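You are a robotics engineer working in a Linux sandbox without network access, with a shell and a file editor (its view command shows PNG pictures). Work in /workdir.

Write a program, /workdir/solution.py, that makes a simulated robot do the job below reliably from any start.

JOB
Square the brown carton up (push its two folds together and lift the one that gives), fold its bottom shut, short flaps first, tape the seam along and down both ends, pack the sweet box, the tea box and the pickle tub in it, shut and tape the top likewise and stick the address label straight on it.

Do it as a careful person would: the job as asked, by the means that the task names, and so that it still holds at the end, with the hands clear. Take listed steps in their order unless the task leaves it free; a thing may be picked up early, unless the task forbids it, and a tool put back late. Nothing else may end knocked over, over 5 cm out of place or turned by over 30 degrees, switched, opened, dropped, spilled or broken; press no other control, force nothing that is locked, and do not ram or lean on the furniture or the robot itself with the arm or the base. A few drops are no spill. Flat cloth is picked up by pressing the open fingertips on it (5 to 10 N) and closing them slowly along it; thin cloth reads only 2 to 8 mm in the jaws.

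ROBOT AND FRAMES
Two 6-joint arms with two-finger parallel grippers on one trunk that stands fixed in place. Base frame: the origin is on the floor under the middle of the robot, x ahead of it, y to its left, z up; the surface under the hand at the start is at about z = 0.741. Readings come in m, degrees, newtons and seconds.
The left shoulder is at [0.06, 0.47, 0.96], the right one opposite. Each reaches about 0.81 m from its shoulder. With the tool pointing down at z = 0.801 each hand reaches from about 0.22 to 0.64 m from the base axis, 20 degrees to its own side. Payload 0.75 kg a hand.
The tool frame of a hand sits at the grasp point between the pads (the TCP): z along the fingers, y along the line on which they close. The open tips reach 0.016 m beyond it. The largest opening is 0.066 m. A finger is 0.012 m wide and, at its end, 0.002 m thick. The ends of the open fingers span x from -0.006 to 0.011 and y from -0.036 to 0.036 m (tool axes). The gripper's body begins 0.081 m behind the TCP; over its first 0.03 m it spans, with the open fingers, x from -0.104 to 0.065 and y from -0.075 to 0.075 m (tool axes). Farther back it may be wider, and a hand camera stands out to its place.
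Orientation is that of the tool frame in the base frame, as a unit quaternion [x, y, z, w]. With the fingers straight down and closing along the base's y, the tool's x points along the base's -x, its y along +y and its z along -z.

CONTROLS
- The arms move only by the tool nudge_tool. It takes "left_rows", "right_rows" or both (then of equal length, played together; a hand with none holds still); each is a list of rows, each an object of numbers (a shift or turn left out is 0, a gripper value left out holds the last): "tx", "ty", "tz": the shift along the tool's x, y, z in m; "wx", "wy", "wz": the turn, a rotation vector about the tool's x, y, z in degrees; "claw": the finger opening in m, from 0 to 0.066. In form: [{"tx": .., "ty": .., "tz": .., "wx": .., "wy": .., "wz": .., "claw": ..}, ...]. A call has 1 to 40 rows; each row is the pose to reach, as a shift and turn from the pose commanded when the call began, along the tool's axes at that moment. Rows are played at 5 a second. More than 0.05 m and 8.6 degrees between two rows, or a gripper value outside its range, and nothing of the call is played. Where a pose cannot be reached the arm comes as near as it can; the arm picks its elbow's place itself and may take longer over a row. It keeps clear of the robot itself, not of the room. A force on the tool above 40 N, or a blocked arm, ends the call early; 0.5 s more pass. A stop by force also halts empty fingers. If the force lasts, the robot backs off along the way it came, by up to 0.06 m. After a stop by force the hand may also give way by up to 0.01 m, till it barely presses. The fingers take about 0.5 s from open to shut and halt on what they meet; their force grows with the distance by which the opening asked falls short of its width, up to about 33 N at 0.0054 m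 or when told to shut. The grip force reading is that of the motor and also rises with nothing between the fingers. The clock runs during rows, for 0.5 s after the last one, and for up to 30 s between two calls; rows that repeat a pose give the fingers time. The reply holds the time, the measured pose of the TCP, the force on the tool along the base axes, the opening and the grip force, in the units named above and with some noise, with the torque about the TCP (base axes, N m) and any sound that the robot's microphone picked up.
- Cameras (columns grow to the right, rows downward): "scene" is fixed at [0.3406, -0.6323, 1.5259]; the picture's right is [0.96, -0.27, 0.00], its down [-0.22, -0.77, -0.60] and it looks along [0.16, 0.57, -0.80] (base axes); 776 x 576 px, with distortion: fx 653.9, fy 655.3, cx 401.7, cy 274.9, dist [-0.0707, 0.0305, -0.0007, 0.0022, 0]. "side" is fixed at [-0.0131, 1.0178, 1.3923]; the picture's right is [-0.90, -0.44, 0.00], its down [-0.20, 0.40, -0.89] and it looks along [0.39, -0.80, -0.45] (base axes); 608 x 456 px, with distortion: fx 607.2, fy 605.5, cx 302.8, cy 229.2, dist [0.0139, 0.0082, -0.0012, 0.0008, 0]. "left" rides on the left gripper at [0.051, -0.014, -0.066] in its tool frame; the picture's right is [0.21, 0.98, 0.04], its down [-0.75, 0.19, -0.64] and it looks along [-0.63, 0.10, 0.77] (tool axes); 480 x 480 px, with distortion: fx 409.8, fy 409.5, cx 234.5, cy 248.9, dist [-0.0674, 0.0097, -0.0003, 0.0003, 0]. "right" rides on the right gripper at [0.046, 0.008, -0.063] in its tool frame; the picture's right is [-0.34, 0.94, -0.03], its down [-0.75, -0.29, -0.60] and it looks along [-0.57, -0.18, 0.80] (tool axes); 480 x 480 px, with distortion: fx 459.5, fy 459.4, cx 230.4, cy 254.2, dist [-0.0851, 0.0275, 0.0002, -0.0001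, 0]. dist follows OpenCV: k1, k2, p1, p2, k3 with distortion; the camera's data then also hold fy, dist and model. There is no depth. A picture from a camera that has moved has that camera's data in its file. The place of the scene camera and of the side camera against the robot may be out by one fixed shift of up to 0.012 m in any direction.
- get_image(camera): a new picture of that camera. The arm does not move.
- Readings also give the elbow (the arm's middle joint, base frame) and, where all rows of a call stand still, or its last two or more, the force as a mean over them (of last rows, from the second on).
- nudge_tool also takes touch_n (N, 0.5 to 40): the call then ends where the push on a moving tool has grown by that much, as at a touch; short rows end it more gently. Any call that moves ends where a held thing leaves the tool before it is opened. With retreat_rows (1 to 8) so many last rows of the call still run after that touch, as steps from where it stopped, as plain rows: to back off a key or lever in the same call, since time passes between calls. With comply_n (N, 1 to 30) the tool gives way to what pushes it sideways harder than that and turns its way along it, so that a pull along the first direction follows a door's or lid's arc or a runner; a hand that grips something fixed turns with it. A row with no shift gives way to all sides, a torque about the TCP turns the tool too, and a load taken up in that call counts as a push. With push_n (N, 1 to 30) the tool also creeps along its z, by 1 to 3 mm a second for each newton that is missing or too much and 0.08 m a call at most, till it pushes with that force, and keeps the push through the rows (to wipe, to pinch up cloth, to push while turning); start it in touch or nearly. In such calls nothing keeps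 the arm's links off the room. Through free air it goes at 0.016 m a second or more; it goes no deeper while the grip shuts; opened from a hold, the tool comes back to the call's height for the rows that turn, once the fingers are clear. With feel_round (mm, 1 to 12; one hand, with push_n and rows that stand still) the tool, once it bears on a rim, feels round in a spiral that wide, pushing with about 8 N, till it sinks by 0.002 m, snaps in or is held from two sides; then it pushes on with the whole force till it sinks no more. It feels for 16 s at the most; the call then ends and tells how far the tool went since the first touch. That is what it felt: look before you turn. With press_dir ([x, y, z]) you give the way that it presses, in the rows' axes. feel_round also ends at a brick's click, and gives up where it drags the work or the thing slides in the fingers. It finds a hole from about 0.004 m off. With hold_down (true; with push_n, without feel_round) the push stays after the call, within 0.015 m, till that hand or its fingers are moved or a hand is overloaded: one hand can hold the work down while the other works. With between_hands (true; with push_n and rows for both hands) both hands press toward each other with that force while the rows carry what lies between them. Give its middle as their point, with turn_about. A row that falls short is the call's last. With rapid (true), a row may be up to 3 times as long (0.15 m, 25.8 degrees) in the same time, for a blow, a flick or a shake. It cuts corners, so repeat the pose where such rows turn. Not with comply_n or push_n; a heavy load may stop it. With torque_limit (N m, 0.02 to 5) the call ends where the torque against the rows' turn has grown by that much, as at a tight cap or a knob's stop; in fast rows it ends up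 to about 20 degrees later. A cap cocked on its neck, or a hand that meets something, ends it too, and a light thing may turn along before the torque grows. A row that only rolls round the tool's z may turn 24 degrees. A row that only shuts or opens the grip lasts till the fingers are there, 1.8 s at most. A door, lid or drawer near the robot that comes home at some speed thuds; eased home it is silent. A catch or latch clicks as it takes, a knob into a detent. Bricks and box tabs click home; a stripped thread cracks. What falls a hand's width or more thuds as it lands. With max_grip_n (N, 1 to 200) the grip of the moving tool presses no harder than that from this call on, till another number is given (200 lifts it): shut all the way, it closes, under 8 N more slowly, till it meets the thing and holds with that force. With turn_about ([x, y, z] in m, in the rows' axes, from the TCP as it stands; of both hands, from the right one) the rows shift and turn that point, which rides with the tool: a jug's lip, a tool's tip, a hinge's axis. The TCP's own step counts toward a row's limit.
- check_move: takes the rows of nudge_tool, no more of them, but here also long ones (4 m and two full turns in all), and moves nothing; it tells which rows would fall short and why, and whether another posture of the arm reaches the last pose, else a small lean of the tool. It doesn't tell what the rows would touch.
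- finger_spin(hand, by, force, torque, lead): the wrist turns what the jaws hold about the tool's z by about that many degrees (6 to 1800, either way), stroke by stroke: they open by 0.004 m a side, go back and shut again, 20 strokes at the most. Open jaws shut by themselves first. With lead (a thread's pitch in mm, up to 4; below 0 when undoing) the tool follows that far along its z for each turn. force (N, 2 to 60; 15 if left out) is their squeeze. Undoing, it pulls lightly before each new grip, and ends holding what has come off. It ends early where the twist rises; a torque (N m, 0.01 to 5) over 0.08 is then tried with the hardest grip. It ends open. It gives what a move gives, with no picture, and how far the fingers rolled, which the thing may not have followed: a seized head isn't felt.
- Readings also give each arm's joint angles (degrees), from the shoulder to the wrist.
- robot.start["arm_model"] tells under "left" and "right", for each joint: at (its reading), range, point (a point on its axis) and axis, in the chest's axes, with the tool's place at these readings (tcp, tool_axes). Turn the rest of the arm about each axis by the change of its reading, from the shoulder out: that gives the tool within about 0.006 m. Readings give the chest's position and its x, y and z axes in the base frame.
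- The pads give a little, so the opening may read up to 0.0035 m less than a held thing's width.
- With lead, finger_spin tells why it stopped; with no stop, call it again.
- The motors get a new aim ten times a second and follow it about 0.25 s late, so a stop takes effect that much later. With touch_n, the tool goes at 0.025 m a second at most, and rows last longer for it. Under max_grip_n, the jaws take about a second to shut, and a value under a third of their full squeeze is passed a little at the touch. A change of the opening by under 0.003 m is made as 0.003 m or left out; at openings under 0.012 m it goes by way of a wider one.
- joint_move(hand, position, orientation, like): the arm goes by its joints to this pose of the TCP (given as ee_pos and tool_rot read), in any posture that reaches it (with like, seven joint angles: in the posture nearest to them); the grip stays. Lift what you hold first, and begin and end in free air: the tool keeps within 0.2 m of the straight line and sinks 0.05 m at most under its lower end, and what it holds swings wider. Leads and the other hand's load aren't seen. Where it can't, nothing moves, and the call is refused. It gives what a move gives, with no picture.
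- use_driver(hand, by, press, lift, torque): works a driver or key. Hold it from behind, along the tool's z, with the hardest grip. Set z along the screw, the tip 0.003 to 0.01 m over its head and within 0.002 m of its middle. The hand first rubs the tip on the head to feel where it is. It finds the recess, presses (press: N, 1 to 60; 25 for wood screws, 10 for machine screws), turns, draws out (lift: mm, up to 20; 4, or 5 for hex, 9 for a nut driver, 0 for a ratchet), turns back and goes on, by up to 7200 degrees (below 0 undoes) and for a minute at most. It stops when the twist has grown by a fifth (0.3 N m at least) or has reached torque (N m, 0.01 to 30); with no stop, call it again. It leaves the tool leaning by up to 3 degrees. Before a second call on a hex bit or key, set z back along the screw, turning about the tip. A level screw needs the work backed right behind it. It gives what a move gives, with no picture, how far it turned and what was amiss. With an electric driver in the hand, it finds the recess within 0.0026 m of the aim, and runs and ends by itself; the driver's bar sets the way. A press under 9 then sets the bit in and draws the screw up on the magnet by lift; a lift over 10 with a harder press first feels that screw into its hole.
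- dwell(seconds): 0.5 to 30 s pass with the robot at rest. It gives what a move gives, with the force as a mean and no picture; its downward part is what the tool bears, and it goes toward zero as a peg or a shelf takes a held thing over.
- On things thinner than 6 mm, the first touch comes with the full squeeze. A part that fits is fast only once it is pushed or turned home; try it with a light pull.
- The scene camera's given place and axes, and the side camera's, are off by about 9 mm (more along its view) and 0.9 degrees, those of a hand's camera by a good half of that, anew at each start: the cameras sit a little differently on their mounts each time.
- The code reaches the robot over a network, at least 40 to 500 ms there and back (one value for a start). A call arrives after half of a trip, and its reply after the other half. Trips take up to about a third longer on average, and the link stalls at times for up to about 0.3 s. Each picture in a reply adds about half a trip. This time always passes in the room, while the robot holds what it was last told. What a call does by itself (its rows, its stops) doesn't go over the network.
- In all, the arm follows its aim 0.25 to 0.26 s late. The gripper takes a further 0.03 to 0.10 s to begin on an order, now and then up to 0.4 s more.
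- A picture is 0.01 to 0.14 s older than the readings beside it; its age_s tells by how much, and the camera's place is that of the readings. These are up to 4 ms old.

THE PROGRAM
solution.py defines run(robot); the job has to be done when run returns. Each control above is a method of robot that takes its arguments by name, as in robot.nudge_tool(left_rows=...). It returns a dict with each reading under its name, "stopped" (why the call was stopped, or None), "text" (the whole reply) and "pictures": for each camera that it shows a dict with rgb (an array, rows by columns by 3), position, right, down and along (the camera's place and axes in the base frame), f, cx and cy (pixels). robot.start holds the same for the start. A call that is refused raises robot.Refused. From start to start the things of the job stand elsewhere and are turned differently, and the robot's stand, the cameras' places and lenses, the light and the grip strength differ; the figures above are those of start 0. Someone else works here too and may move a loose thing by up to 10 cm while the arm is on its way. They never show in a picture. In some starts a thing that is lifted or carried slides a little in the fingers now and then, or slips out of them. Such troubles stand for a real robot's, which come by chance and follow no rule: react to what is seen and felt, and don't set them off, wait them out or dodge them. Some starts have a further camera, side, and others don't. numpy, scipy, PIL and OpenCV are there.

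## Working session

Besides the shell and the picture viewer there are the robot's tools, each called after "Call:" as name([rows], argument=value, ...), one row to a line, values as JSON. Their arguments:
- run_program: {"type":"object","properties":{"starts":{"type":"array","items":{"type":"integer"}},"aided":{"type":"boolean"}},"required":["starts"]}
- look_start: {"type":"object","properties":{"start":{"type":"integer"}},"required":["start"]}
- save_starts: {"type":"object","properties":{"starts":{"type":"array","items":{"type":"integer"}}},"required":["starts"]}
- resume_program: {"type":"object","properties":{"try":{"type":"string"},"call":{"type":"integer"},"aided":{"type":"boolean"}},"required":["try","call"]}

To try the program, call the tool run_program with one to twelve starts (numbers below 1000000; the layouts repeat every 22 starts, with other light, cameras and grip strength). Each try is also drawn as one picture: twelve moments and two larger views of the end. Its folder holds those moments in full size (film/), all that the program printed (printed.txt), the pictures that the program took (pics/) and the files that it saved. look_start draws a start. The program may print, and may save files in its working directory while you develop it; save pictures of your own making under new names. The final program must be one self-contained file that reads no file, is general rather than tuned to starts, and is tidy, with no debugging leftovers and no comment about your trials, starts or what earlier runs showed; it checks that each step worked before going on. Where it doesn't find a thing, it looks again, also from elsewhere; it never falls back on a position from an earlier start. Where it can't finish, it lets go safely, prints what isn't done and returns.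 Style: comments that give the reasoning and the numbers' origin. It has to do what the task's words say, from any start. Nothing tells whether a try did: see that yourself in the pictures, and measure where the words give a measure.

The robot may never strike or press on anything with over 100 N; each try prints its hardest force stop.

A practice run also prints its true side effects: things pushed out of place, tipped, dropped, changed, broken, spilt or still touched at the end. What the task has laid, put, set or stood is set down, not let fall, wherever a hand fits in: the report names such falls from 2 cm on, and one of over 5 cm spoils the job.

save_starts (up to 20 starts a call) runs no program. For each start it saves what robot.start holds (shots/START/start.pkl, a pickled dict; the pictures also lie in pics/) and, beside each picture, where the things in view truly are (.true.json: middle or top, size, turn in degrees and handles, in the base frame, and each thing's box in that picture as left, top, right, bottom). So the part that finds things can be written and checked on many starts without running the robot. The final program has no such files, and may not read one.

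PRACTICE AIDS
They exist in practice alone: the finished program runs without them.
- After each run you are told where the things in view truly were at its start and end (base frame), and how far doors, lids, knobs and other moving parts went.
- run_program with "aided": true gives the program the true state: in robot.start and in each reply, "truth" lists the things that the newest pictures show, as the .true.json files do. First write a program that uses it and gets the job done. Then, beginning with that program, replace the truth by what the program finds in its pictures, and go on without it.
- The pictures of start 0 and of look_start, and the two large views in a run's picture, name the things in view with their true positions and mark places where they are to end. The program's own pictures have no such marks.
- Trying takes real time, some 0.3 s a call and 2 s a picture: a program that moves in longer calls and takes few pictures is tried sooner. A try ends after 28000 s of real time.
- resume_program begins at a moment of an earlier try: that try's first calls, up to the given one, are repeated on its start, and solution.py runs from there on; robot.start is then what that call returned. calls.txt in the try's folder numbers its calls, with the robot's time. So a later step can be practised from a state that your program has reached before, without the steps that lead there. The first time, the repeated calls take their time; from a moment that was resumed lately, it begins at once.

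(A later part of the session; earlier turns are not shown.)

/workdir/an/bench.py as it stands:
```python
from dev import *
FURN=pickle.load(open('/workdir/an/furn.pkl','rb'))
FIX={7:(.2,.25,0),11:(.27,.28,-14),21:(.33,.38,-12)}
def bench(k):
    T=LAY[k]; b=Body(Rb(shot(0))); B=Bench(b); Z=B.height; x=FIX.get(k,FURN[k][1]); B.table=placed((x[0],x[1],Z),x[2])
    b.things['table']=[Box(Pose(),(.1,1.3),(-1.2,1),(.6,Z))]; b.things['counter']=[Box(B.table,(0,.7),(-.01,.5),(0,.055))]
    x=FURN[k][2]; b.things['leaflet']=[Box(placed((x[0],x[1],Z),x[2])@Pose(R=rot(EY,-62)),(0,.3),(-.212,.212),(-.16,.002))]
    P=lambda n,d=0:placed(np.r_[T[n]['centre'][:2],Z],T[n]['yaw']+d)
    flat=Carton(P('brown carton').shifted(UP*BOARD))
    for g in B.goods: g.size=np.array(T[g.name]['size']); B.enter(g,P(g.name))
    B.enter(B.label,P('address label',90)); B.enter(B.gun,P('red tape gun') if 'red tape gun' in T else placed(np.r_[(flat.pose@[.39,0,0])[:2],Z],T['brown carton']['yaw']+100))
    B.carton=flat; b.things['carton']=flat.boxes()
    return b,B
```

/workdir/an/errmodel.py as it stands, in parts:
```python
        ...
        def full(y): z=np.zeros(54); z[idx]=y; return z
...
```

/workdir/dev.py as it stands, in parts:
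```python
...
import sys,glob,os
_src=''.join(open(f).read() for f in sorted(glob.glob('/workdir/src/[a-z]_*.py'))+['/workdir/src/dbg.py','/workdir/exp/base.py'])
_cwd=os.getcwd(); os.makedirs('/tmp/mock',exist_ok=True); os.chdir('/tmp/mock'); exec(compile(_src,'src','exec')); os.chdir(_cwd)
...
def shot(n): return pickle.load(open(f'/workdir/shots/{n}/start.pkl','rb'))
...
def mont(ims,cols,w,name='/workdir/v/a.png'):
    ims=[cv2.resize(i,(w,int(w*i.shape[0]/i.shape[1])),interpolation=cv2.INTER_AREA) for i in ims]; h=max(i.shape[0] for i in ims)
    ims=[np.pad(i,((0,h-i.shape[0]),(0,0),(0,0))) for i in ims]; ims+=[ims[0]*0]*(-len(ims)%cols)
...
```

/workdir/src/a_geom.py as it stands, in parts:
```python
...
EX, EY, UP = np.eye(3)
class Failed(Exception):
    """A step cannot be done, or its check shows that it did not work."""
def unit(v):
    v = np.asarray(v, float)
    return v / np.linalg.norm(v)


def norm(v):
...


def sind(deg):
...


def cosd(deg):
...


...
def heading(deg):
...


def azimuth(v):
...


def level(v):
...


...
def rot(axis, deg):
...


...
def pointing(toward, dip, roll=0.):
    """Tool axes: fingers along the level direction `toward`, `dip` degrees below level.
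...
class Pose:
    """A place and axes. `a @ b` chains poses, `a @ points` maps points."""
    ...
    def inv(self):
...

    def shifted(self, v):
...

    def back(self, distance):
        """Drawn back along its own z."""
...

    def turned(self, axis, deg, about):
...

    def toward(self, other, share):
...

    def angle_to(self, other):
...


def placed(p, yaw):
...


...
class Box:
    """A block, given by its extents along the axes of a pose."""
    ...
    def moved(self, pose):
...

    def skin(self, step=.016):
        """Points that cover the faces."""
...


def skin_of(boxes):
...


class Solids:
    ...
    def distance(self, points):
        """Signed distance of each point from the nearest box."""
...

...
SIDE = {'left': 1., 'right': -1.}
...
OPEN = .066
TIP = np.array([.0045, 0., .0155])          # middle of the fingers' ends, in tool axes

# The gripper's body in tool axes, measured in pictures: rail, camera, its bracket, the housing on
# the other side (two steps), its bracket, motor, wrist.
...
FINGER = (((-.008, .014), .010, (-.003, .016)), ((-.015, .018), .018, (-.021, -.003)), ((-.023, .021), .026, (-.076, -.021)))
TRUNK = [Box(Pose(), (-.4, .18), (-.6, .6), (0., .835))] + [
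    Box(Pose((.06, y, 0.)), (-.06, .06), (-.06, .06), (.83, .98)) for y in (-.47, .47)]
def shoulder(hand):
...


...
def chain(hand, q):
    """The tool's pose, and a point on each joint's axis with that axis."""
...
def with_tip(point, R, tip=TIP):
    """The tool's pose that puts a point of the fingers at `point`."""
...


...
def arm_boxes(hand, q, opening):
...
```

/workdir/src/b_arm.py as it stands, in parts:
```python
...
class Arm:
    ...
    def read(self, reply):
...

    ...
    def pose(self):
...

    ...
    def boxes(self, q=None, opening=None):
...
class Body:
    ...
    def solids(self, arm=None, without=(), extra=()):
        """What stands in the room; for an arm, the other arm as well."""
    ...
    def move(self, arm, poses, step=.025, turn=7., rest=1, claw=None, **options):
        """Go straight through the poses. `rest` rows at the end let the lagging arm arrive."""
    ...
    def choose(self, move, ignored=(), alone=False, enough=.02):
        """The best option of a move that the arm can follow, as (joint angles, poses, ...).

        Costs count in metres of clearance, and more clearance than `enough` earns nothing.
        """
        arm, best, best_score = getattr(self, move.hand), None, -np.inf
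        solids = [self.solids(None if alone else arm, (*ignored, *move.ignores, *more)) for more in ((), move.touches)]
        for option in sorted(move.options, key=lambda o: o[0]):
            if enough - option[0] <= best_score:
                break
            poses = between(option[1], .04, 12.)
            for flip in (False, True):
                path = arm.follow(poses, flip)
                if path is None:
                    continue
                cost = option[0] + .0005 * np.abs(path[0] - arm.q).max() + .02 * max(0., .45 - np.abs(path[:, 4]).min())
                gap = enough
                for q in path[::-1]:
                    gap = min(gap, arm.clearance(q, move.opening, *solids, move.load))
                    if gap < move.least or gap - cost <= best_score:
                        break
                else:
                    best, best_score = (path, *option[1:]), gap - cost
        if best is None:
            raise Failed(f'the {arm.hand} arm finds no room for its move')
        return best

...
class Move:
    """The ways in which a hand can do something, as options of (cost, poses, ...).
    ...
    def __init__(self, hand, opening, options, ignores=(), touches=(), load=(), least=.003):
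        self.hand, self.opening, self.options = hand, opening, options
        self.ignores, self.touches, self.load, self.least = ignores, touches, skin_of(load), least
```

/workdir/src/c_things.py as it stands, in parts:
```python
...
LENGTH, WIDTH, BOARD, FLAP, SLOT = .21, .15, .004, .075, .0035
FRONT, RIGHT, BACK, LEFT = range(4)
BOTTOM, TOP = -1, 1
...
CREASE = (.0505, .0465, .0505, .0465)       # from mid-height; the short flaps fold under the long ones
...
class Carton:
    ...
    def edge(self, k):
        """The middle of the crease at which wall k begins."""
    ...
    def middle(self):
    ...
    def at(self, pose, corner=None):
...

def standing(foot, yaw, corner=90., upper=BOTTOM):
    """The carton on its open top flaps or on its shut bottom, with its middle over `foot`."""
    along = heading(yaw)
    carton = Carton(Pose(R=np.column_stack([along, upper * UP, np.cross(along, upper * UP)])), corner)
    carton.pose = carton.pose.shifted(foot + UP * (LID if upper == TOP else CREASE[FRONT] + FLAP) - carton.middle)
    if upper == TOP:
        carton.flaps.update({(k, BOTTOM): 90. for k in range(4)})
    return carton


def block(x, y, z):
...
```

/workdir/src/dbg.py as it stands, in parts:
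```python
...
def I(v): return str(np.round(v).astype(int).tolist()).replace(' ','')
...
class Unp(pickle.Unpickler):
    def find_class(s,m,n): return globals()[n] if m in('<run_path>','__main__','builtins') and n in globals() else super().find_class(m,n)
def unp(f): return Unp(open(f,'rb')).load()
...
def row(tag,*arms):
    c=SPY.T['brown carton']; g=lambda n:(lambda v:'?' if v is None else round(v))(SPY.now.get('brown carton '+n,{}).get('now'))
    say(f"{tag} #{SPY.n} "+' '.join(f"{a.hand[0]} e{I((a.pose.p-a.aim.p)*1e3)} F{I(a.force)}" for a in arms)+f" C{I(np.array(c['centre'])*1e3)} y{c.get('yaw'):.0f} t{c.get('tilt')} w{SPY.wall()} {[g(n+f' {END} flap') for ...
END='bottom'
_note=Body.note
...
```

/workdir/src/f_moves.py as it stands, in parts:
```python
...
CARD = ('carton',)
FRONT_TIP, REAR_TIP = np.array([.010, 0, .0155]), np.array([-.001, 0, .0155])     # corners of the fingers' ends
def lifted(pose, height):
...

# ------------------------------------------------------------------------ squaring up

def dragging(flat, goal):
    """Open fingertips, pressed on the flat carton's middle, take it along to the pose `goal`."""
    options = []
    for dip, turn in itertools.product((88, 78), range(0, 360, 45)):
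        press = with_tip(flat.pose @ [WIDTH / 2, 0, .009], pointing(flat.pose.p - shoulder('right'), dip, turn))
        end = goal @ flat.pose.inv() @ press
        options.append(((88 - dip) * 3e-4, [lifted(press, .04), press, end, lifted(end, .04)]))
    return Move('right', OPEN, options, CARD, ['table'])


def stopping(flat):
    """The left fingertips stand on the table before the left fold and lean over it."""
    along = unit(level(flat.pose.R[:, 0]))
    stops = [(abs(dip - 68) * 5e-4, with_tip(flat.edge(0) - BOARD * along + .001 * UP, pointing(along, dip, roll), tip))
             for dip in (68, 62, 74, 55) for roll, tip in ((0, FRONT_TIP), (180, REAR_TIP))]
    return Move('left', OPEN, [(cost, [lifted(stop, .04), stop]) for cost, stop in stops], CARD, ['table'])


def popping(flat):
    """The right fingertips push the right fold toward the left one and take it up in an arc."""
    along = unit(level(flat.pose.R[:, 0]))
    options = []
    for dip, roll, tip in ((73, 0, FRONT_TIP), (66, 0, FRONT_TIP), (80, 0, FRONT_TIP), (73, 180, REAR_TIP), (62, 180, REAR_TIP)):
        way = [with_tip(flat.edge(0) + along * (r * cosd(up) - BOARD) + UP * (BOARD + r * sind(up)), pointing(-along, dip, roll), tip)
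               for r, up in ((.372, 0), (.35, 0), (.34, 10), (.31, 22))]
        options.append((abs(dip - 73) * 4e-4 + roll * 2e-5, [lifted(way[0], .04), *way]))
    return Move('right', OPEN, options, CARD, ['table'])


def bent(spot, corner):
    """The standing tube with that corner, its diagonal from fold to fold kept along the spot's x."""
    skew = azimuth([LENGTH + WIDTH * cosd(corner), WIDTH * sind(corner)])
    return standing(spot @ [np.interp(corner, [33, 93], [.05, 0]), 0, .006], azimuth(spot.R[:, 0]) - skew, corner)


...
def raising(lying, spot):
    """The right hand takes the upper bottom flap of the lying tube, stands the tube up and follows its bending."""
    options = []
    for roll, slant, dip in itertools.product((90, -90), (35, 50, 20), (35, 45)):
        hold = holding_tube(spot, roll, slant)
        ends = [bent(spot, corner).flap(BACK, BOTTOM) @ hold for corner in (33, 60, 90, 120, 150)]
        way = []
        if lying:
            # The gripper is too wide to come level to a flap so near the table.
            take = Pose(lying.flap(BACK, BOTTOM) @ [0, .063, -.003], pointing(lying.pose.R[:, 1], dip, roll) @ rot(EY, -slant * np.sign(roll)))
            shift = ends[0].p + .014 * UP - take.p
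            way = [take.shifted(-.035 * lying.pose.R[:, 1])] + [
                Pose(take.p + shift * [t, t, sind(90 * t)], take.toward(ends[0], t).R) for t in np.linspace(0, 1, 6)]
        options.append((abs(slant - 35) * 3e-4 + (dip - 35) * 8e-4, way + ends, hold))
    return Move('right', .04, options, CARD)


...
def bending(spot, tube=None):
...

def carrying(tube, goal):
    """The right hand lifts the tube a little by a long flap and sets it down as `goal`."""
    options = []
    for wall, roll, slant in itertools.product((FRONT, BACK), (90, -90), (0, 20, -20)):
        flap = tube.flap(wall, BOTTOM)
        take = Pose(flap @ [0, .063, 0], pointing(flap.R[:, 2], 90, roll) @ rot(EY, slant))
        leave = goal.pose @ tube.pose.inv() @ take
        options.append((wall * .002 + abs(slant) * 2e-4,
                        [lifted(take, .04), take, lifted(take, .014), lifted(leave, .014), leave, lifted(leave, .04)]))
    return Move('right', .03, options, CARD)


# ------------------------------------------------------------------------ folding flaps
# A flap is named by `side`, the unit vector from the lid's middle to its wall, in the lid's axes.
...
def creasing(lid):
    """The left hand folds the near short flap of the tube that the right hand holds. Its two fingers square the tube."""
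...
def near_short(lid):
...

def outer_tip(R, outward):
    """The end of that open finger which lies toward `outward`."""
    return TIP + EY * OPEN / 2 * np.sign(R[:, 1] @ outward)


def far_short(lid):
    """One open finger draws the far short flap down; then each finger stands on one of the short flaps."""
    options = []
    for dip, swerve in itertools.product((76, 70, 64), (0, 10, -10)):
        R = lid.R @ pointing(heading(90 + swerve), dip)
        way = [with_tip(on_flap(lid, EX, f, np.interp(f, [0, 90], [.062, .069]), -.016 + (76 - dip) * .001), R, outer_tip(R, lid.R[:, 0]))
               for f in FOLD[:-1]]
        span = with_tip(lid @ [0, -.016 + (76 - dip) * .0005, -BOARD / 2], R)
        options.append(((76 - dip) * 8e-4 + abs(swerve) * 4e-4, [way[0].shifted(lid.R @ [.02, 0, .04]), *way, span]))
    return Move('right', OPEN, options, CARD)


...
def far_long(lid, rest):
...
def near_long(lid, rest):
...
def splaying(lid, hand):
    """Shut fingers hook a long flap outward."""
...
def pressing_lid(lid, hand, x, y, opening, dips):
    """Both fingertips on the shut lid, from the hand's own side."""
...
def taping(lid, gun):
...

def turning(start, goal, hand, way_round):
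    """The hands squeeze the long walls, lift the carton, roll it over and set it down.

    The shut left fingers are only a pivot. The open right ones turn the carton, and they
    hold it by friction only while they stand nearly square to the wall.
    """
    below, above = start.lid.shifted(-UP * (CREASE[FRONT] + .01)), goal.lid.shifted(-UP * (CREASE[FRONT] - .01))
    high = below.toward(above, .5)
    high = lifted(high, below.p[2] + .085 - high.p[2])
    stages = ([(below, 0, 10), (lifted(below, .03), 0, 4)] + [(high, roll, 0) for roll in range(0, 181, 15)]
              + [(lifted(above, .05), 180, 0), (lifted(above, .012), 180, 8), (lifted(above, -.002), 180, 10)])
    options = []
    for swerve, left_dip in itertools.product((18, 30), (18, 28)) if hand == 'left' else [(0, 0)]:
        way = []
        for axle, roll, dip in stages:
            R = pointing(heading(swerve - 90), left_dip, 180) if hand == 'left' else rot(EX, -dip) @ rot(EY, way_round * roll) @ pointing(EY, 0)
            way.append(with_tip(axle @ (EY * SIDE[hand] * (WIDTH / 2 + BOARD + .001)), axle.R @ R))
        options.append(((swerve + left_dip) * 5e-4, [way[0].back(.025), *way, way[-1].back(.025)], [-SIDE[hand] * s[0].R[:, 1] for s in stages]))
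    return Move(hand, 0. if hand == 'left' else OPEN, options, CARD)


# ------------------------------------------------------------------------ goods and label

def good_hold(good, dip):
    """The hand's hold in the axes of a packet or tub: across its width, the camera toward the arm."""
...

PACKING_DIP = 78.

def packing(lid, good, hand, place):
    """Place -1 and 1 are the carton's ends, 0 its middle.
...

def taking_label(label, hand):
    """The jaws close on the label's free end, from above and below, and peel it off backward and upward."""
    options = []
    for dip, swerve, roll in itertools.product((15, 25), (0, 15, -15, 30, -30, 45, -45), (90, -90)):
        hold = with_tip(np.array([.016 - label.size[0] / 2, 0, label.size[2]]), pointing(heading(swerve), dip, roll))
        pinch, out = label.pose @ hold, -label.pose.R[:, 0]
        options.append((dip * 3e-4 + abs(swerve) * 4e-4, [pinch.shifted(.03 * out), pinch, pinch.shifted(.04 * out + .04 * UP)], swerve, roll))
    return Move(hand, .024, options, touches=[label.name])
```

```bash
cd /workdir && sed -i "s#+\['/workdir/src/dbg.py','/workdir/exp/base.py'\]#+['/workdir/src/dbg.py']#" dev.py && ./py an/p1.py 0 A Bb P F O
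```

```text
A y .12..-.20; yaw (0, -15, -30, -45, -60)Traceback (most recent call last):
  File "/workdir/an/p1.py", line 25, in <module>
    for x in(.5,.46,.42,.38,.34): print(x,' | '.join(''.join(globals()[f](x,y,yaw) for y in YS) for yaw in YAW))
                                          ~~~~~~~~~~^^^^^^^^^^^^^^^^^^^^^^^^^^^^^^^^^^^^^^^^^^^^^^^^^^^^^^^^^^^
  File "/workdir/an/p1.py", line 25, in <genexpr>
    for x in(.5,.46,.42,.38,.34): print(x,' | '.join(''.join(globals()[f](x,y,yaw) for y in YS) for yaw in YAW))
                                                     ~~~~~~~^^^^^^^^^^^^^^^^^^^^^^^^^^^^^^^^^^^
  File "/workdir/an/p1.py", line 25, in <genexpr>
    for x in(.5,.46,.42,.38,.34): print(x,' | '.join(''.join(globals()[f](x,y,yaw) for y in YS) for yaw in YAW))
                                                             ~~~~~~~~~~~~^^^^^^^^^
  File "/workdir/an/p1.py", line 12, in A
    def A(x,y,yaw): return fails(shut(standing(np.array([x,y,Z]),yaw).lid,0))
                           ~~~~~^^^^^^^^^^^^^^^^^^^^^^^^^^^^^^^^^^^^^^^^^^^^^
  File "/workdir/an/p1.py", line 6, in fails
    for m in alts():
             ~~~~^^
  File "/workdir/an/p1.py", line 11, in <lambda>
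    def shut(l,rest): return [('s',lambda:[near_short(l)]),('S',lambda:[far_short(l)]),('T',lambda:[taping(l,B.gun)]),('L',lambda:[far_long(l,rest)]),('h',lambda:[pressing_lid(l,'left',0,.05,.05,(60,52))]),('l',lambda:[near_long(l,rest)])]
                                                                                                    ~~~~~~^^^^^^^^^
  File "src", line 1371, in taping
TypeError: can only concatenate str (not "float") to str
```

```bash
cd /workdir && sed -i "s/^END='bottom'/ROWEND='bottom'/; s/{END} flap/{ROWEND} flap/" src/dbg.py && ./py an/p1.py 0 A Bb P F O 2>&1 | tail -32
```

```text
A y .12..-.20; yaw (0, -15, -30, -45, -60)
0.5 SSSSSSsss | SSSSSSSss | SSSSSTThs | SSSTThhhL | SSSTTTTLL
0.46 SSSSSSTss | SSSSSTTTs | SSST...hL | SSSTThhhh | SSTTTTThL
0.42 SSSSSTTss | SSSTT...s | SS.....hh | SSTTT.hhh | STTTTTThS
0.38 SSSSTTTss | SST.....s | ST......h | STTTTS.hh | TTTTTTThh
0.34 SSSTT..ss | SS......L | STT...... | TTTTT.S.h | TTTTTTThh
Bb y .12..-.20; yaw (0, -15, -30, -45, -60)
0.5 SSSSSSsss | SSSSSTTTs | SSSS.yhhL | SSTTThhhL | SSTTTTTLL
0.46 SSSSSTTss | SSSSTT.Ts | SS....yhh | SSTT.yhhh | STTTTTThL
0.42 SSSSTTTss | SSTT....s | ST.....yh | STTT..yhh | TTTTTTThh
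0.38 SSSTTTTss | SS......s | TT......y | TTTT...yh | TTTTTTThh
0.34 SSTTTTTss | STTTTTTTT | TTTTTTTTT | TTTTT..yh | TTTTTTThh
P y .12..-.20; yaw (0, -15, -30, -45, -60)
0.5        RR |       RRR |      RRRR |     RRRRR |      RRRR
0.46 LL   RRRR | L   RRRRR |     RRRRR |     RRRRR |     RRRRR
0.42 LLL RRRRR | LL RRRRRR | LL RRRRRR | L  RRRRRR | L  RRRRRR
0.38 LLLBRRRRR | LLLRRRRRR | LLBRRRRRR | LLRRRRRRR | LL RRRRRR
0.34 LLBBBRRRR | LLBBRRRRR | LLBBRRRRR | LLBRRRRRR | LLBRRRRRR
F y .12..-.20; yaw (0, -15, -30, -45, -60)
0.5 .......FF | ........F | .ffffffff | fFFFFFFFF | FFFFFFFFF
0.46 .......FF | ......... | FFFFFFFFF | .fFFFFFFF | FFFFFFFFF
0.42 ........F | ......... | FFFFFFFFF | FFFFFFFFF | FFFFFFFFF
0.38 ......... | ......FFF | FFFFFFFFF | FFFFFFFFF | FFFFFFFFF
0.34 ......... | ..FFFFFFF | FFFFFFFFF | FFFFFFFFF | FFFFFFFFF
O y .12..-.20; yaw (0, -15, -30, -45, -60)
0.5 RRRRRRRRR | RRRR.cccc | RRRcccccb | RRRccbbbb | RRbbbbbbb
0.46 RRRRRRR.c | RRR...ccc | RRccccccc | RRccccbbb | RRbbbbbbb
0.42 RRRR..... | RR......c | R....cccc | Rcccccccb | Rcccbbbbb
0.38 RR....... | R........ | R.....ccc | ..ccccccc | ccccccbbb
0.34 R........ | ......... | ........c | ....ccccc | cccccccbb
22.121514081954956
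```

```bash
cd /workdir && cat > an/p2.py <<'E'
from bench import *
import dev; dev.LOUD=True
b,B=bench(0); Z=B.height; IGN=[g.name for g in B.goods]+['carton']
def t(m):
    try: r=b.choose(m,IGN,True); print('ok',I(np.degrees(r[0][0])),I(np.degrees(r[0][-1])))
    except Failed: pass
for x,y,yaw in((.42,-.04,-30),(.42,-.04,-15)):
    s,g=standing(np.array([x,y,Z]),yaw),standing(np.array([x,y,Z]),yaw,upper=TOP)
    for w in(1,-1): t(turning(s,g,'right',w))
t(taping(standing(np.array([.46,-.08,Z]),-15).lid,B.gun)); t(taping(standing(np.array([.46,0,Z]),-30).lid,B.gun)); t(far_short(standing(np.array([.46,-.04,Z]),-15).lid))
t(creasing(bent(placed((.46,-.1,Z),-80),90).lid))
E
./py an/p2.py
```

```text
WHY right opt0 f0 reach 26/35 p=[371,-122,946] q=[40,20,137,158,69,173]
WHY right opt0 f1 reach 0/35 p=[360,-144,859] q=[38,30,140,-23,-71,-176]
WHY right opt0 f0 reach 29/35 p=[372,-123,917] q=[39,26,137,158,74,-174]
WHY right opt0 f1 reach 0/35 p=[360,-144,859] q=[38,30,140,-23,-71,-176]
ok [24,33,130,-55,-69,-165] [24,42,126,-53,-73,9]
ok [24,33,130,125,69,15] [24,42,126,127,73,-171]
WHY right opt5 f1 reach 0/22 p=[639,-128,1044] q=None
WHY right opt5 f0 reach 0/22 p=[639,-128,1044] q=None
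WHY right opt5 f1 reach 3/22 p=[603,-83,1090] q=None
WHY right opt5 f0 reach 3/22 p=[603,-83,1090] q=None
WHY right opt8 f1 reach 0/12 p=[549,-73,1027] q=[35,51,18,-167,-88,-28]
WHY right opt8 f0 reach 0/12 p=[549,-73,1027] q=[35,51,18,13,88,152]
WHY left opt3 f1 reach 0/12 p=[555,33,990] q=None
WHY left opt3 f0 reach 0/12 p=[555,33,990] q=None
```

```bash
cd /workdir && python3 - <<'E'
s=open('src/f_moves.py').read()
a=s.index("def carrying("); b=s.index("# ------------------------------------------------------------------------ folding flaps")
s=s[:a]+'''def carrying(carton, goal, hand, walls, lift):
    """A hand takes the open carton by the upright flap of one of these walls and sets it down as `goal`."""
    options = []
    for (k, wall), roll, slant in itertools.product(enumerate(walls), (90, -90), (0, 20, -20)):
        flap = carton.flap(wall, carton.upper)
        take = Pose(flap @ [0, .058, 0], pointing(flap.R[:, 2], 90, roll) @ rot(EY, slant))
        leave = goal.pose @ carton.pose.inv() @ take
        options.append((k * .004 + abs(slant) * 2e-4,
                        [lifted(take, .045), take, lifted(take, lift), lifted(leave, lift), leave, lifted(leave, .045)]))
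    return Move(hand, .03, options, CARD)


'''+s[b:]
a=s.index("    options = []\n    for swerve, left_dip"); b=s.index("# ------------------------------------------------------------------------ goods")
s=s[:a]+'''    if hand == 'left':
        manners = [((swerve + dip) * 5e-4, [pointing(heading(swerve - 90), dip, 180)] * len(stages)) for swerve in (18, 30, 42) for dip in (18, 28)]
    else:
        manners = [(abs(first) * 2e-4, [rot(EX, -dip) @ rot(EY, first + way_round * roll) @ pointing(EY, 0) for _, roll, dip in stages])
                   for way_round in (1, -1) for first in (0, 20, -20)]
    options = []
    for cost, turns in manners:
        way = [with_tip(axle @ (EY * SIDE[hand] * (WIDTH / 2 + BOARD + .001)), axle.R @ R) for (axle, _, _), R in zip(stages, turns)]
        options.append((cost, [way[0].back(.025), *way, way[-1].back(.025)], [-SIDE[hand] * axle.R[:, 1] for axle, _, _ in stages]))
    return Move(hand, 0. if hand == 'left' else OPEN, options, CARD)


'''+s[b:]
s=s.replace("def turning(start, goal, hand, way_round):","def turning(start, goal, hand):")
a=s.index("def taking_label(")
s=s[:a]+'''PINCH = .016            # how far the fingers reach over the label's free end


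def label_axes(pitch, swerve, roll):
    """Tool axes, in the label's, with the jaws' faces parallel to its width."""
    return rot(EY, pitch) @ pointing(heading(swerve), 0, roll)


def taking_label(label, hand):
    """The jaws close on the label's free end, from above and below, and peel it off backward and upward."""
    options = []
    for pitch, swerve, roll in itertools.product((15, 25), (0, 15, -15, 30, -30, 45, -45), (90, -90)):
        pinch = label.pose @ with_tip(np.array([PINCH - label.size[0] / 2, 0, label.size[2]]), label_axes(pitch, swerve, roll))
        out = -label.pose.R[:, 0]
        options.append((pitch * 3e-4 + abs(swerve) * 4e-4, [pinch.shifted(.025 * out), pinch, pinch.shifted(.03 * out + .04 * UP)], swerve, roll))
    return Move(hand, .024, options, touches=[label.name])


def laying_label(lid, hand, swerve, roll):
    """The label's far end touches down first; the hand then swings down about it."""
    options = [(abs(pitch - 30) * 4e-4, [lid @ with_tip(np.array([.057 - .096 * cosd(up), LABEL_SIDE, .004 + .096 * sind(up) + over]), label_axes(pitch, swerve, roll))
                                         for up, over in ((43, .04), (43, 0), (33, 0), (23, 0), (13, 0), (3, 0))]) for pitch in (30, 36)]
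    return Move(hand, 0., options, touches=CARD)
'''
s=s.replace("PINCH = .016            # how far the fingers reach over the label's free end\n","PINCH = .016            # how far the fingers reach over the label's free end\nLABEL_SIDE = .03        # the leaflet shows it beside the seam, lengthwise\n")
open('src/f_moves.py','w').write(s)
E
cat > src/g_plan.py <<'E'


# ======================================================================== where to work

class Plan:
    """The spots on the table at which the stages of the job are within reach and have room.

    The goods do not count as obstacles: those that are in the way are put aside.
    """

    def __init__(self, bench):
        self.bench, self.body = bench, bench.body
        self.loose = [*CARD, *(good.name for good in bench.goods)]
        self.swept = []             # boxes that the hands and the carton will pass through

    def spots(self, x, y, yaw, spans=(.12, .2, 30)):
        """Spots round the given one, the nearest first; a turn of 7.5 degrees counts as 2 cm."""
        steps = np.array([.02, .02, 7.5])
        grid = itertools.product(*(range(-n, n + 1) for n in np.round(spans / steps).astype(int)))
        return [placed((x + dx, y + dy, self.bench.height), yaw + turn) for dx, dy, turn in sorted(grid, key=norm) * steps]

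    def stands_free(self, boxes, overhang, gap):
        points = np.concatenate([box.skin(.04) for box in boxes])
        return ((self.bench.table.inv() @ points)[:, 0].min() > -overhang
                and self.body.solids(without=['table', *self.loose]).distance(points).min() > gap)

    def trial(self, cartons, moves, overhang, gap):
        """What is swept if the carton takes these shapes and the hands make these moves; None where they cannot."""
        swept = [box for carton in cartons for box in carton.boxes()]
        if not self.stands_free(swept, overhang, gap):
            return None
        try:
            paths = [(move, self.body.choose(move, self.loose, alone=True, enough=.006)[0]) for move in moves]
        except Failed:
            return None
        return lambda: swept + [box for move, path in paths for q in path for box in
                                arm_boxes(move.hand, q, move.opening) + [b.moved(chain(move.hand, q)[0]) for b in move.load]]

    def find(self, what, spots, cartons, moves, overhang=-.012, gap=.012):
        """The first spot that will do, if possible also when the carton comes to stand a little off it."""
        fallback = []
        for spot in spots:
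            swept = self.trial(cartons(spot), moves(spot), overhang, gap)
            if swept:
                slips = [placed(shift, 0) @ spot @ placed((0, 0, 0), turn) for shift, turn in (((.01, .01, 0), 4), ((.01, -.01, 0), -4), ((-.012, 0, 0), 0))]
                count = sum(bool(self.trial(cartons(spot), moves(slip), overhang, gap)) for slip in slips)
                fallback.append((count, spot, swept))
                if count == len(slips) or len(fallback) == 12:
                    break
        if not fallback:
            raise Failed(f'there is no room on the table to {what}')
        _, spot, swept = max(fallback, key=lambda found: found[0])
        self.dbg = max(f[0] for f in fallback)
        self.swept += swept()
        return spot

    def shutting(self, lid, rest):
        yield far_short(lid)
        yield pressing_lid(lid, 'left', 0, .05, .05, (60, 52))
        yield taping(lid, self.bench.gun)
        yield from (near_short(lid), far_long(lid, rest), near_long(lid, rest))

    def make(self):
        bench, flat = self.bench, self.bench.carton
        x = max(.4, (bench.table @ [0, -bench.table.p[1], 0])[0] + .14)
        self.bottom = self.find('shut the bottom', self.spots(x, -.06, -25), lambda s: [standing(s)], lambda s: self.shutting(standing(s).lid, 0))
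        yield 'bottom', self.bottom

        def squaring(spot):
            yield creasing(bent(spot, 90).lid)
            yield from (raising(None, spot), bending(spot), carrying(bent(spot, 90), standing(self.bottom), 'right', (FRONT, BACK), .014))

        self.bend = self.find('square the carton', self.spots(x, -.06, -65), lambda s: [bent(s, c) for c in (33, 90, 135)], squaring, .02)
        yield 'bend', self.bend

        def opening(spot):
            lying = flat.at(lifted(spot, BOARD))
            yield from (popping(lying), stopping(lying))
            yield from (raising(flat.at(lying.pose, 20), self.bend), dragging(flat, lying.pose))

        self.flat = self.find('open the carton', self.spots(*flat.pose.p[:2], azimuth(flat.pose.R[:, 0]), (.16, .3, 0)),
                              lambda s: [flat.at(flat.pose.toward(lifted(s, BOARD), t)) for t in (1, .5)], opening, .05, .002)
        yield 'flat', self.flat
        self.top = self.find('shut the top', self.spots(x, -.04, -25), lambda s: [standing(s, upper=TOP)],
                             lambda s: self.shutting(standing(s, upper=TOP).lid, -45))
        yield 'top', self.top

        def filling(spot):
            carton = standing(spot, upper=TOP)
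            yield from (packing(carton.lid, good, 'left', place) for good, place in zip(bench.goods, (1, -1, 0)))
            yield from (splaying(carton.lid, hand) for hand in SIDE)
            yield from (turning(standing(self.bottom), carton, hand) for hand in SIDE)
            yield carrying(carton, standing(self.top, upper=TOP), 'left', (LEFT,), 0)

        self.fill = self.find('fill the carton', self.spots(*self.top.p[:2], azimuth(self.top.R[:, 0])), lambda s: [standing(s, upper=TOP)], filling)
        yield 'fill', self.fill
E
python3 - <<'E'
import re
s=open('/workdir/src/c_things.py').read()
s=s.replace('''def standing(foot, yaw, corner=90., upper=BOTTOM):
    """The carton on its open top flaps or on its shut bottom, with its middle over `foot`."""
    along = heading(yaw)
''','''def standing(spot, corner=90., upper=BOTTOM):
    """The carton on its open top flaps or on its shut bottom, with its middle over the spot and its seam along the spot's x."""
    along = spot.R[:, 0]
''').replace("shifted(foot + UP","shifted(spot.p + UP")
open('/workdir/src/c_things.py','w').write(s)
s=open('/workdir/src/f_moves.py').read()
s=s.replace("standing(spot @ [np.interp(corner, [33, 93], [.05, 0]), 0, .006], azimuth(spot.R[:, 0]) - skew, corner)","standing(spot @ placed((np.interp(corner, [33, 93], [.05, 0]), 0, .006), -skew), corner)")
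open('/workdir/src/f_moves.py','w').write(s)
s=open('/workdir/src/b_arm.py').read()
s=s.replace("ignores, touches, skin_of(load), least","ignores, touches, load, least").replace("*solids, move.load))","*solids, load))").replace("        for option in sorted(move.options","        load = skin_of(move.load)\n        for option in sorted(move.options")
open('/workdir/src/b_arm.py','w').write(s)
E
cat > an/p3.py <<'E'
from bench import *
import dev; dev.QUIET=True
for k in map(int,sys.argv[1:]):
    b,B=bench(k); P=Plan(B); out=[]; t=time.time()
    try:
        for n,s in P.make():
            d=s.p-(B.carton.pose.p if n=='flat' else 0); out.append(f"{n[:2]}{I(np.r_[d[:2]*100,azimuth(s.R[:,0])])}{'' if P.dbg==3 else '!%d'%P.dbg}")
    except Failed as e: out.append(str(e)[33:])
    if hasattr(P,'top'):
        b.things={n:v for n,v in b.things.items() if n not in P.loose}; b.things['carton']=standing(P.top,upper=TOP).boxes()[:4]
        for h in SIDE:
            try: r=b.choose(taking_label(B.label,h),alone=True); b.choose(laying_label(standing(P.top,upper=TOP).lid,h,*r[2:]),alone=True); out.append(f'{h[0]}{r[2]}')
            except Failed: pass
    print(k,*out,round(time.time()-t),flush=True)
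E
(timeout 550 ./py an/p3.py $(seq 0 10) > /tmp/o1 2>&1 & timeout 550 ./py an/p3.py $(seq 11 21) > /tmp/o2 2>&1; wait; cat /tmp/o1 /tmp/o2 | tail -24)
```

```text
0 bo[43,-8,-25] be[43,-6,-65] fl[0,0,-93] to[43,-4,-25] fi[43,4,5]!2 l0 8
1 bo[40,-6,-25] be[40,-8,-65] fl[0,0,-72] to[40,-4,-25] fi[36,0,5] l-15 4
2 bo[40,-8,-40] be[36,-6,-65] fl[0,0,-75] to[40,-8,-40] fill the carton l-45 6
3 bo[40,-6,-25] be[40,-6,-65] fl[6,6,-92] to[40,-4,-25] fi[38,2,-3] l0 5
4 bo[46,-8,-25]!2 be[46,-6,-65] open the carton 15
5 bo[45,-6,-32] be[43,-6,-65] fl[-2,0,-63] to[45,-4,-25] fi[43,6,5] l-45 7
6 bo[42,-6,-25] be[40,-6,-65] fl[-2,0,-73] to[42,-4,-25] fi[40,4,-3] l0 4
7 bo[40,-6,-25] be[36,-10,-72] fl[2,2,-69] to[40,-4,-25] fi[34,-2,5] 5
8 bo[34,-6,-25] be[38,-6,-65] open the carton 2
9 bo[49,-8,-32]!1 be[45,-6,-65] fl[0,0,-87] to[49,-4,-32]!2 fi[45,14,-2]!2 l0 18
10 bo[49,-6,-32]!1 be[47,-4,-65] fl[2,2,-70] to[49,-6,-32] fi[45,12,-2] l0 18
11 bo[38,-6,-25] be[40,-6,-65] fl[12,10,-80] to[38,-8,-32] fi[34,0,-10] l-45 11
12 bo[46,-10,-25]!2 be[44,-6,-65] fl[-4,10,-100]!2 to[48,-6,-32] fill the carton 23
13 bo[46,-8,-25]!2 be[46,-6,-65] fl[-2,2,-94] to[46,-6,-32] fill the carton l0 22
14 bo[40,-6,-25] be[40,-6,-65] fl[-2,0,-71] to[40,-4,-25] fi[38,2,-3] l-15 4
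15 bo[40,-6,-25] be[40,-8,-72] fl[8,4,-84]!1 to[40,-4,-25] fill the carton l0 8
16 bo[42,-6,-25] be[40,-6,-65] open the carton 2
17 bo[43,-8,-25] be[41,-6,-65] fl[0,0,-89] to[43,-4,-25] fi[41,6,-10] l0 5
18 bo[40,-6,-25] be[40,-6,-65] fl[-4,10,-84]!1 to[40,-4,-25] fi[38,2,-3] l0 7
19 bo[44,-6,-32] be[42,-6,-65] fl[-2,0,-60] to[44,-4,-25] fi[40,6,5] l0 6
20 bo[41,-14,-25] be[39,-6,-58] open the carton 3
21 bo[40,-6,-25] be[40,-6,-65] open the carton 4
```

```bash
cd /workdir && cat > an/p4.py <<'E'
from bench import *
import dev; dev.QUIET=True
for k in map(int,sys.argv[1:]):
    b,B=bench(k); P=Plan(B); g=P.make(); next(g); next(g); flat=B.carton
    def f(dx,dy):
        ly=flat.at(flat.pose.shifted([dx,dy,0]))
        if not P.stands_free(ly.boxes(),.05,-1): return '_'
        if not P.stands_free(ly.boxes(),.05,.002): return '#'
        for n,m in(('p',lambda:popping(ly)),('s',lambda:stopping(ly)),('r',lambda:raising(flat.at(ly.pose,20),P.bend)),('d',lambda:dragging(flat,ly.pose))):
            try: b.choose(m(),P.loose,True,enough=.004)
            except Failed: return n
        return '.'
    print(k,I(flat.pose.p*100)); 
    for dx in(.08,.04,0,-.04,-.08): print(' ',''.join(f(dx,dy) for dy in np.arange(.3,-.1,-.03)))
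E
./py an/p4.py 4 16 21 20 8 3 18
```

```text
4 [54,-14,74]
  ##############
  #####ssssssspp
  #####sssssspp#
  _____________#
  ______________
16 [50,-14,74]
  ##############
  ##############
  #########sssp#
  ######sssss___
  ######________
21 [41,-10,74]
  ########ssssp#
  ########srrsp#
  srrr###rrrrpp#
  _rrrrrrrrrrp##
  ________######
20 [36,-28,74]
  ######sssss###
  _______#######
  ______________
  ______________
  ______________
8 [35,-25,74]
  ##############
  s#############
  ##############
  _#############
  ______########
3 [40,-10,74]
  #########p####
  rrrrrrrrrpp###
  rrrrrrrrrpp###
  rrrrrrrrrpp###
  _________rr###
18 [46,-6,74]
  ##############
  ##############
  ##############
  ###d....pp####
  rrrrrrrrrp####
```

```bash
cd /workdir && python3 - <<'E'
s=open('src/f_moves.py').read()
a=s.index("def dragging("); b=s.index("def stopping(")
s=s[:a]+'''FLAT_MIDDLE = Pose((WIDTH / 2, 0, -BOARD))


def sliding(flat, spot):
    """The flat carton's poses on its way to lie with its middle on the spot."""
    return [(flat.pose @ FLAT_MIDDLE).toward(spot, t) @ FLAT_MIDDLE.inv() for t in np.linspace(0, 1, 5)]


def dragging(flat, spot, hand):
    """Fingertips, pressed on both ends of the flat carton, take it along."""
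    options = []
    for across, dip, roll in itertools.product((0, -.08, .08), (80, 70, 60), (180, 90, -90)):
        points = [pose @ [WIDTH / 2 - SIDE[hand] * .14, across, .009] for pose in sliding(flat, spot)]
        way = [with_tip(point, pointing(point - shoulder(hand), dip, roll)) for point in points]
        options.append((abs(across) * .05 - dip * 4e-4, [lifted(way[0], .035), *way, lifted(way[-1], .035)]))
    return Move(hand, 0., options, CARD, ['table'])


'''+s[b:]
open('src/f_moves.py','w').write(s)
s=open('src/g_plan.py').read()
a=s.index("        def opening("); b=s.index("        yield 'flat'")
s=s[:a]+'''        here = flat.pose @ FLAT_MIDDLE

        def opening(spot):
            lying = flat.at(spot @ FLAT_MIDDLE.inv())
            yield from (popping(lying), stopping(lying), raising(flat.at(lying.pose, 20), self.bend))
            yield from (dragging(flat, spot, hand) for hand in SIDE if norm(spot.p - here.p) > .015 or spot.angle_to(here) > 5)

        self.flat = self.find('open the carton', [here] + self.spots(x + .04, -.16, -72),
                              lambda s: [flat.at(pose) for pose in sliding(flat, s)[2:]], opening, .07, .002)
'''+s[b:]
open('src/g_plan.py','w').write(s)
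E
sed -i "s/d=s.p-(B.carton.pose.p if/d=s.p-((B.carton.pose@FLAT_MIDDLE).p if/" an/p3.py
cat > an/p4.py <<'E'
from bench import *
import dev; dev.QUIET=True
for k in map(int,sys.argv[1:]):
    b,B=bench(k); P=Plan(B); g=P.make(); [next(g) for _ in range(4)]; flat=B.carton
    def f(x,y,yaw):
        c=standing(placed((x,y,B.height),yaw),upper=TOP)
        if not P.stands_free(c.boxes(),-.012,-1): return '_'
        if not P.stands_free(c.boxes(),-.012,.012): return '#'
        for n,m in[(str(p+1),lambda p=p,g=g:packing(c.lid,g,'left',p)) for g,p in zip(B.goods,(1,-1,0))]+[('y',lambda:splaying(c.lid,'left')),('Y',lambda:splaying(c.lid,'right')),('f',lambda:turning(standing(P.bottom),c,'left')),('F',lambda:turning(standing(P.bottom),c,'right')),('c',lambda:carrying(c,standing(P.top,upper=TOP),'left',(LEFT,),0))]:
            try: b.choose(m(),P.loose,True,enough=.004)
            except Failed: return n
        return '.'
    print(k); x0=round(P.top.p[0],2)
    for x in(x0+.02,x0,x0-.02,x0-.04): print(' %.2f'%x,' | '.join(''.join(f(x,y,yaw) for y in np.arange(.2,-.09,-.03)) for yaw in(15,0,-15,-30)))
E
(./py an/p3.py 4 8 16 20 21 3 18 > /tmp/o1 2>&1 & ./py an/p4.py 2 12 13 15 > /tmp/o2 2>&1; wait; cat /tmp/o1 /tmp/o2 | tail -34)
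```

```text
4 bo[46,-8,-25]!2 be[46,-6,-65] fl[0,4,-72] to[48,-4,-32] fill the carton l0 20
8 bo[34,-6,-25] be[38,-6,-65] open the carton 12
16 bo[42,-6,-25] be[40,-6,-65] fl[-5,6,-72] to[40,-2,-25] fill the carton l-30 7
20 bo[41,-14,-25] be[39,-6,-58] open the carton 23
21 bo[40,-6,-25] be[40,-6,-65] fl[5,1,-72] to[40,-4,-25] fi[40,4,-3] l0 4
3 bo[40,-6,-25] be[40,-6,-65] fl[2,6,-72] to[40,-4,-25] fi[38,2,-3] l0 5
18 bo[40,-6,-25] be[40,-6,-65] fl[-5,8,-64] to[40,-4,-25] fi[38,2,-3] l0 7
2
 0.42 YY######## | Y######### | ########## | ##########
 0.40 Yf######## | Y######### | ########## | #########_
 0.38 Yf#####___ | Yf######__ | #f##______ | #ff#______
 0.36 Yf________ | ff________ | __________ | __________
12
 0.50 ########22 | ########22 | #######222 | ######0222
 0.48 ########22 | ########22 | #######222 | ######0222
 0.46 __________ | #######022 | _______022 | __________
 0.44 __________ | __________ | __________ | __________
13
 0.48 ######0222 | #######222 | #######222 | #####00222
 0.46 _______022 | _Y###00022 | _____#0022 | _________2
 0.44 __________ | __________ | __________ | __________
 0.42 __________ | __________ | __________ | __________
15
 0.42 #########2 | #########2 | ########02 | ########02
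 0.40 #########2 | ########02 | #######002 | __#####002
 0.38 __________ | ___#####00 | _________0 | __________
 0.36 __________ | __________ | __________ | __________
```

```bash
cd /workdir && cat > an/top.py <<'E'
from bench import *
def topview(b,extra=(),S=520,title=''):
    im=np.full((int(S*.85),int(S*1.3),3),255,np.uint8); px=lambda p:np.c_[(.5-p[:,1])*S,(.9-p[:,0])*S].astype(np.int32)
    def dr(boxes,col):
        for x in boxes: cv2.polylines(im,[cv2.convexHull(px(x.pose@(block((-1,1),(-1,1),(-1,1))*x.half)))],True,col,1,cv2.LINE_AA)
    dr(TRUNK,(0,0,0))
    for n,bs in b.things.items(): dr(bs,(150,90,0) if n=='carton' else (0,0,200))
    for bs,col in extra: dr(bs,col)
    cv2.putText(im,title,(5,20),0,.7,(0,0,0)); return im
if __name__=='__main__':
    ims=[]
    for k in map(int,sys.argv[1:]):
        b,B=bench(k); ims+=[topview(b,[([Box(B.table,(0,.6),(-1.15,0),(0,.001))],(0,160,0))],title=str(k)),shot(k)['pictures']['scene']['rgb']]
    mont(ims,4,400)
E
./py an/top.py 20 8 7 12
```

```text
(no output)
```

View /workdir/v/a.png

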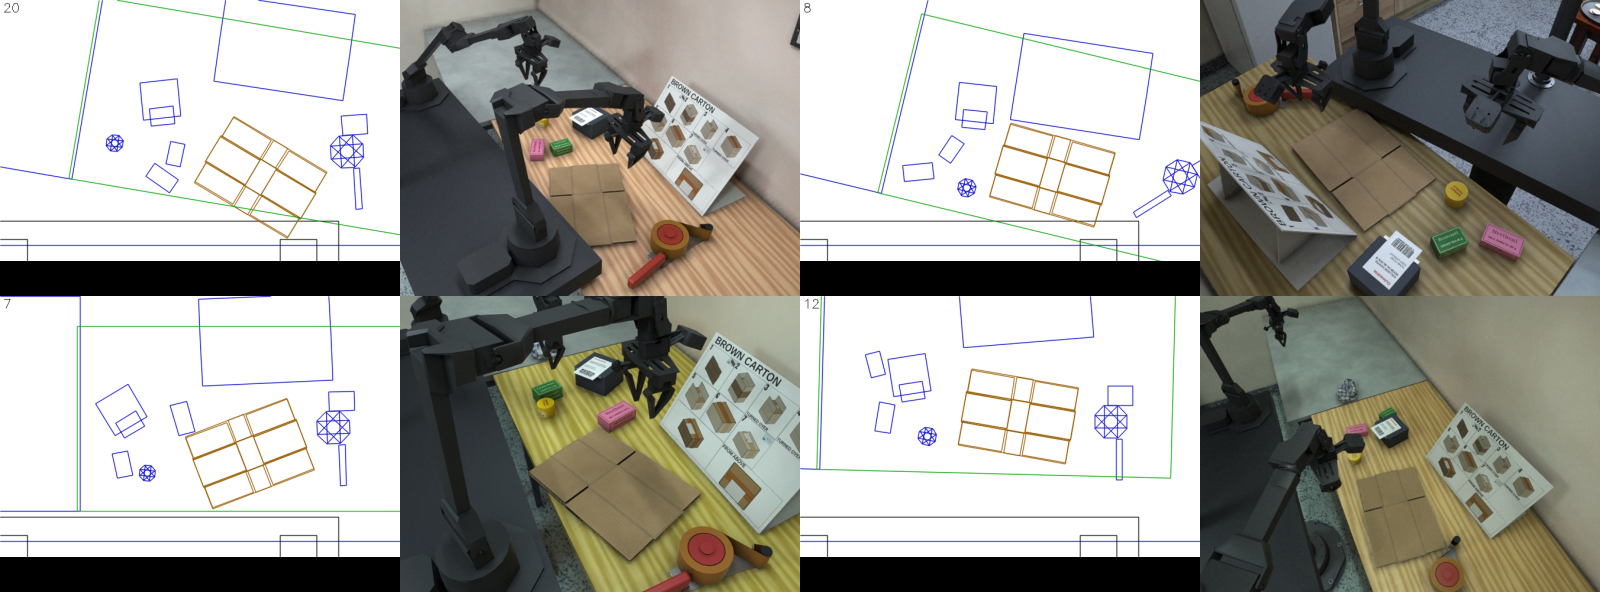

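```bash
cd /workdir && python3 - <<'E'
s=open('src/f_moves.py').read()
a=s.index("def stopping("); b=s.index("def popping(")
s=s[:a]+'''def stopping(flat):
    """The left fingertips stand on the table before the left fold; if the hand has to swerve, only one of them meets it."""
    along, options = unit(level(flat.pose.R[:, 0])), []
    for dip, swerve, (roll, tip) in itertools.product((68, 60, 54), (0, 25, -25), ((0, FRONT_TIP), (180, REAR_TIP))):
        R = pointing(rot(UP, swerve) @ along, dip, roll)
        stop = with_tip(flat.edge(0) - BOARD * along + .001 * UP, R, tip + (outer_tip(R, along) - TIP) * bool(swerve))
        options.append(((68 - dip) * 5e-4 + abs(swerve) * 4e-4, [lifted(stop, .04), stop]))
    return Move('left', OPEN, options, CARD, ['table'])


'''+s[b:]
a=s.index("def outer_tip("); b=s.index("def far_short(")
ot=s[a:b]; s=s[:a]+s[b:]
s=s.replace("# ------------------------------------------------------------------------ squaring up",ot+"# ------------------------------------------------------------------------ squaring up")
s=s.replace("(35, 50, 20), (35, 45))","(35, 50, 20), (35, 45, 55))")
a=s.index("PACKING_DIP = 78."); b=s.index("PINCH = ")
s=s[:a]+'''def packing(lid, good, place, dips=(78, 72, 66)):
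    """Place -1 and 1 are the carton's ends, 0 its middle. The goods go along the right wall, which leaves room for the camera.

    The gripper is nearly as wide as the carton is long, so it leans to set a packet down at an end, on its inner edge first.
    """
    options = []
    for dip, play, lean in itertools.product(dips, (.007, .016, .028), (20, 24) if place else (0,)):
        floor = lid @ [place * (.038 + good.size[1] / 2), (good.size[0] - WIDTH) / 2 + play, BOARD * (.5 + abs(place)) - 2 * CREASE[FRONT]]
        low = (placed(floor, azimuth(-lid.R[:, 1])) @ good_hold(good, dip)).turned(lid.R[:, 1], -place * lean, floor - lid.R[:, 0] * place * good.size[1] / 2)
        over = low.shifted(lid.R @ [-place * .012, .006, .06])
        options.append((lean * 2e-4 - dip * 2e-4, [over.shifted(lid.R @ [-place * .02, .02, .13]), over, low], dip))
    return Move('left', good.size[1], options, [good.name], ['table'], least=0.)


'''+s[b:]
s=s.replace("(0, 15, -15, 30, -30, 45, -45), (90, -90))","range(-60, 61, 15), (90, -90))")
open('src/f_moves.py','w').write(s)
s=open('src/g_plan.py').read()
s=s.replace("packing(carton.lid, good, 'left', place)","packing(carton.lid, good, place)").replace("[standing(s, upper=TOP)], filling)","[standing(s, upper=TOP)], filling, .035, .008)")
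s=s.replace('''        try:
            paths = [(move, self.body.choose(move, self.loose,''','''        self.body.things['carton'] = swept
        try:
            paths = [(move, self.body.choose(move, self.loose[1:],''')
s=s.replace('''                             lambda s: self.shutting(standing(s, upper=TOP).lid, -45))''','''                             finishing)''')
s=s.replace('''        self.top = self.find(''','''
        def finishing(spot):
            lid = standing(spot, upper=TOP).lid
            yield from self.shutting(lid, -45)
            yield taking_label(bench.label, 'left')

        self.top = self.find(''')
open('src/g_plan.py','w').write(s)
s=open('src/a_geom.py').read()
s=s.replace("(-.6, .6), (0., .835))]","(-.6, .6), (.77, .835))]")
open('src/a_geom.py','w').write(s)
E
(timeout 550 ./py an/p3.py 2 4 7 8 11 0 9 > /tmp/o1 2>&1 & timeout 550 ./py an/p3.py 12 13 15 16 20 > /tmp/o2 2>&1; wait; cat /tmp/o1 /tmp/o2 | tail -24)
```

```text
2 bo[40,-8,-40] be[36,-6,-65] fl[0,0,-75] to[40,-8,-40] fill the carton l-45 13
4 bo[46,-8,-25]!2 be[46,-6,-65] fl[0,4,-72] to[48,-4,-32] fill the carton l0 30
7 bo[40,-6,-25] be[36,-10,-72] fl[0,0,-69]!1 to[42,-6,-25] fill the carton l-60 67
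8 bo[34,-6,-25] be[38,-6,-65] open the carton 20
11 bo[38,-6,-25] be[40,-6,-65] fl[11,16,-72] to[38,-8,-32] fill the carton l-60 22
0 bo[43,-8,-25] be[43,-6,-65] fl[0,0,-93] to[43,-4,-25] fill the carton l0 18
9 bo[49,-8,-32]!1 be[45,-6,-65] fl[0,0,-87] to[49,-4,-32]!2 fill the carton l0 28
12 bo[46,-10,-25]!2 be[44,-6,-65] fl[0,5,-72] to[48,-6,-32] fi[40,2,-2]!1 27
13 bo[46,-8,-25]!2 be[46,-6,-65] fl[0,2,-72] to[46,-6,-32] fill the carton l0 30
15 bo[40,-6,-25] be[40,-8,-72] fl[8,6,-72] to[40,-4,-25] fill the carton l0 14
16 bo[42,-6,-25] be[40,-6,-65] fl[-5,6,-72] to[40,-2,-25] fill the carton l-30 17
20 bo[41,-14,-25] be[39,-6,-58] open the carton 35
```

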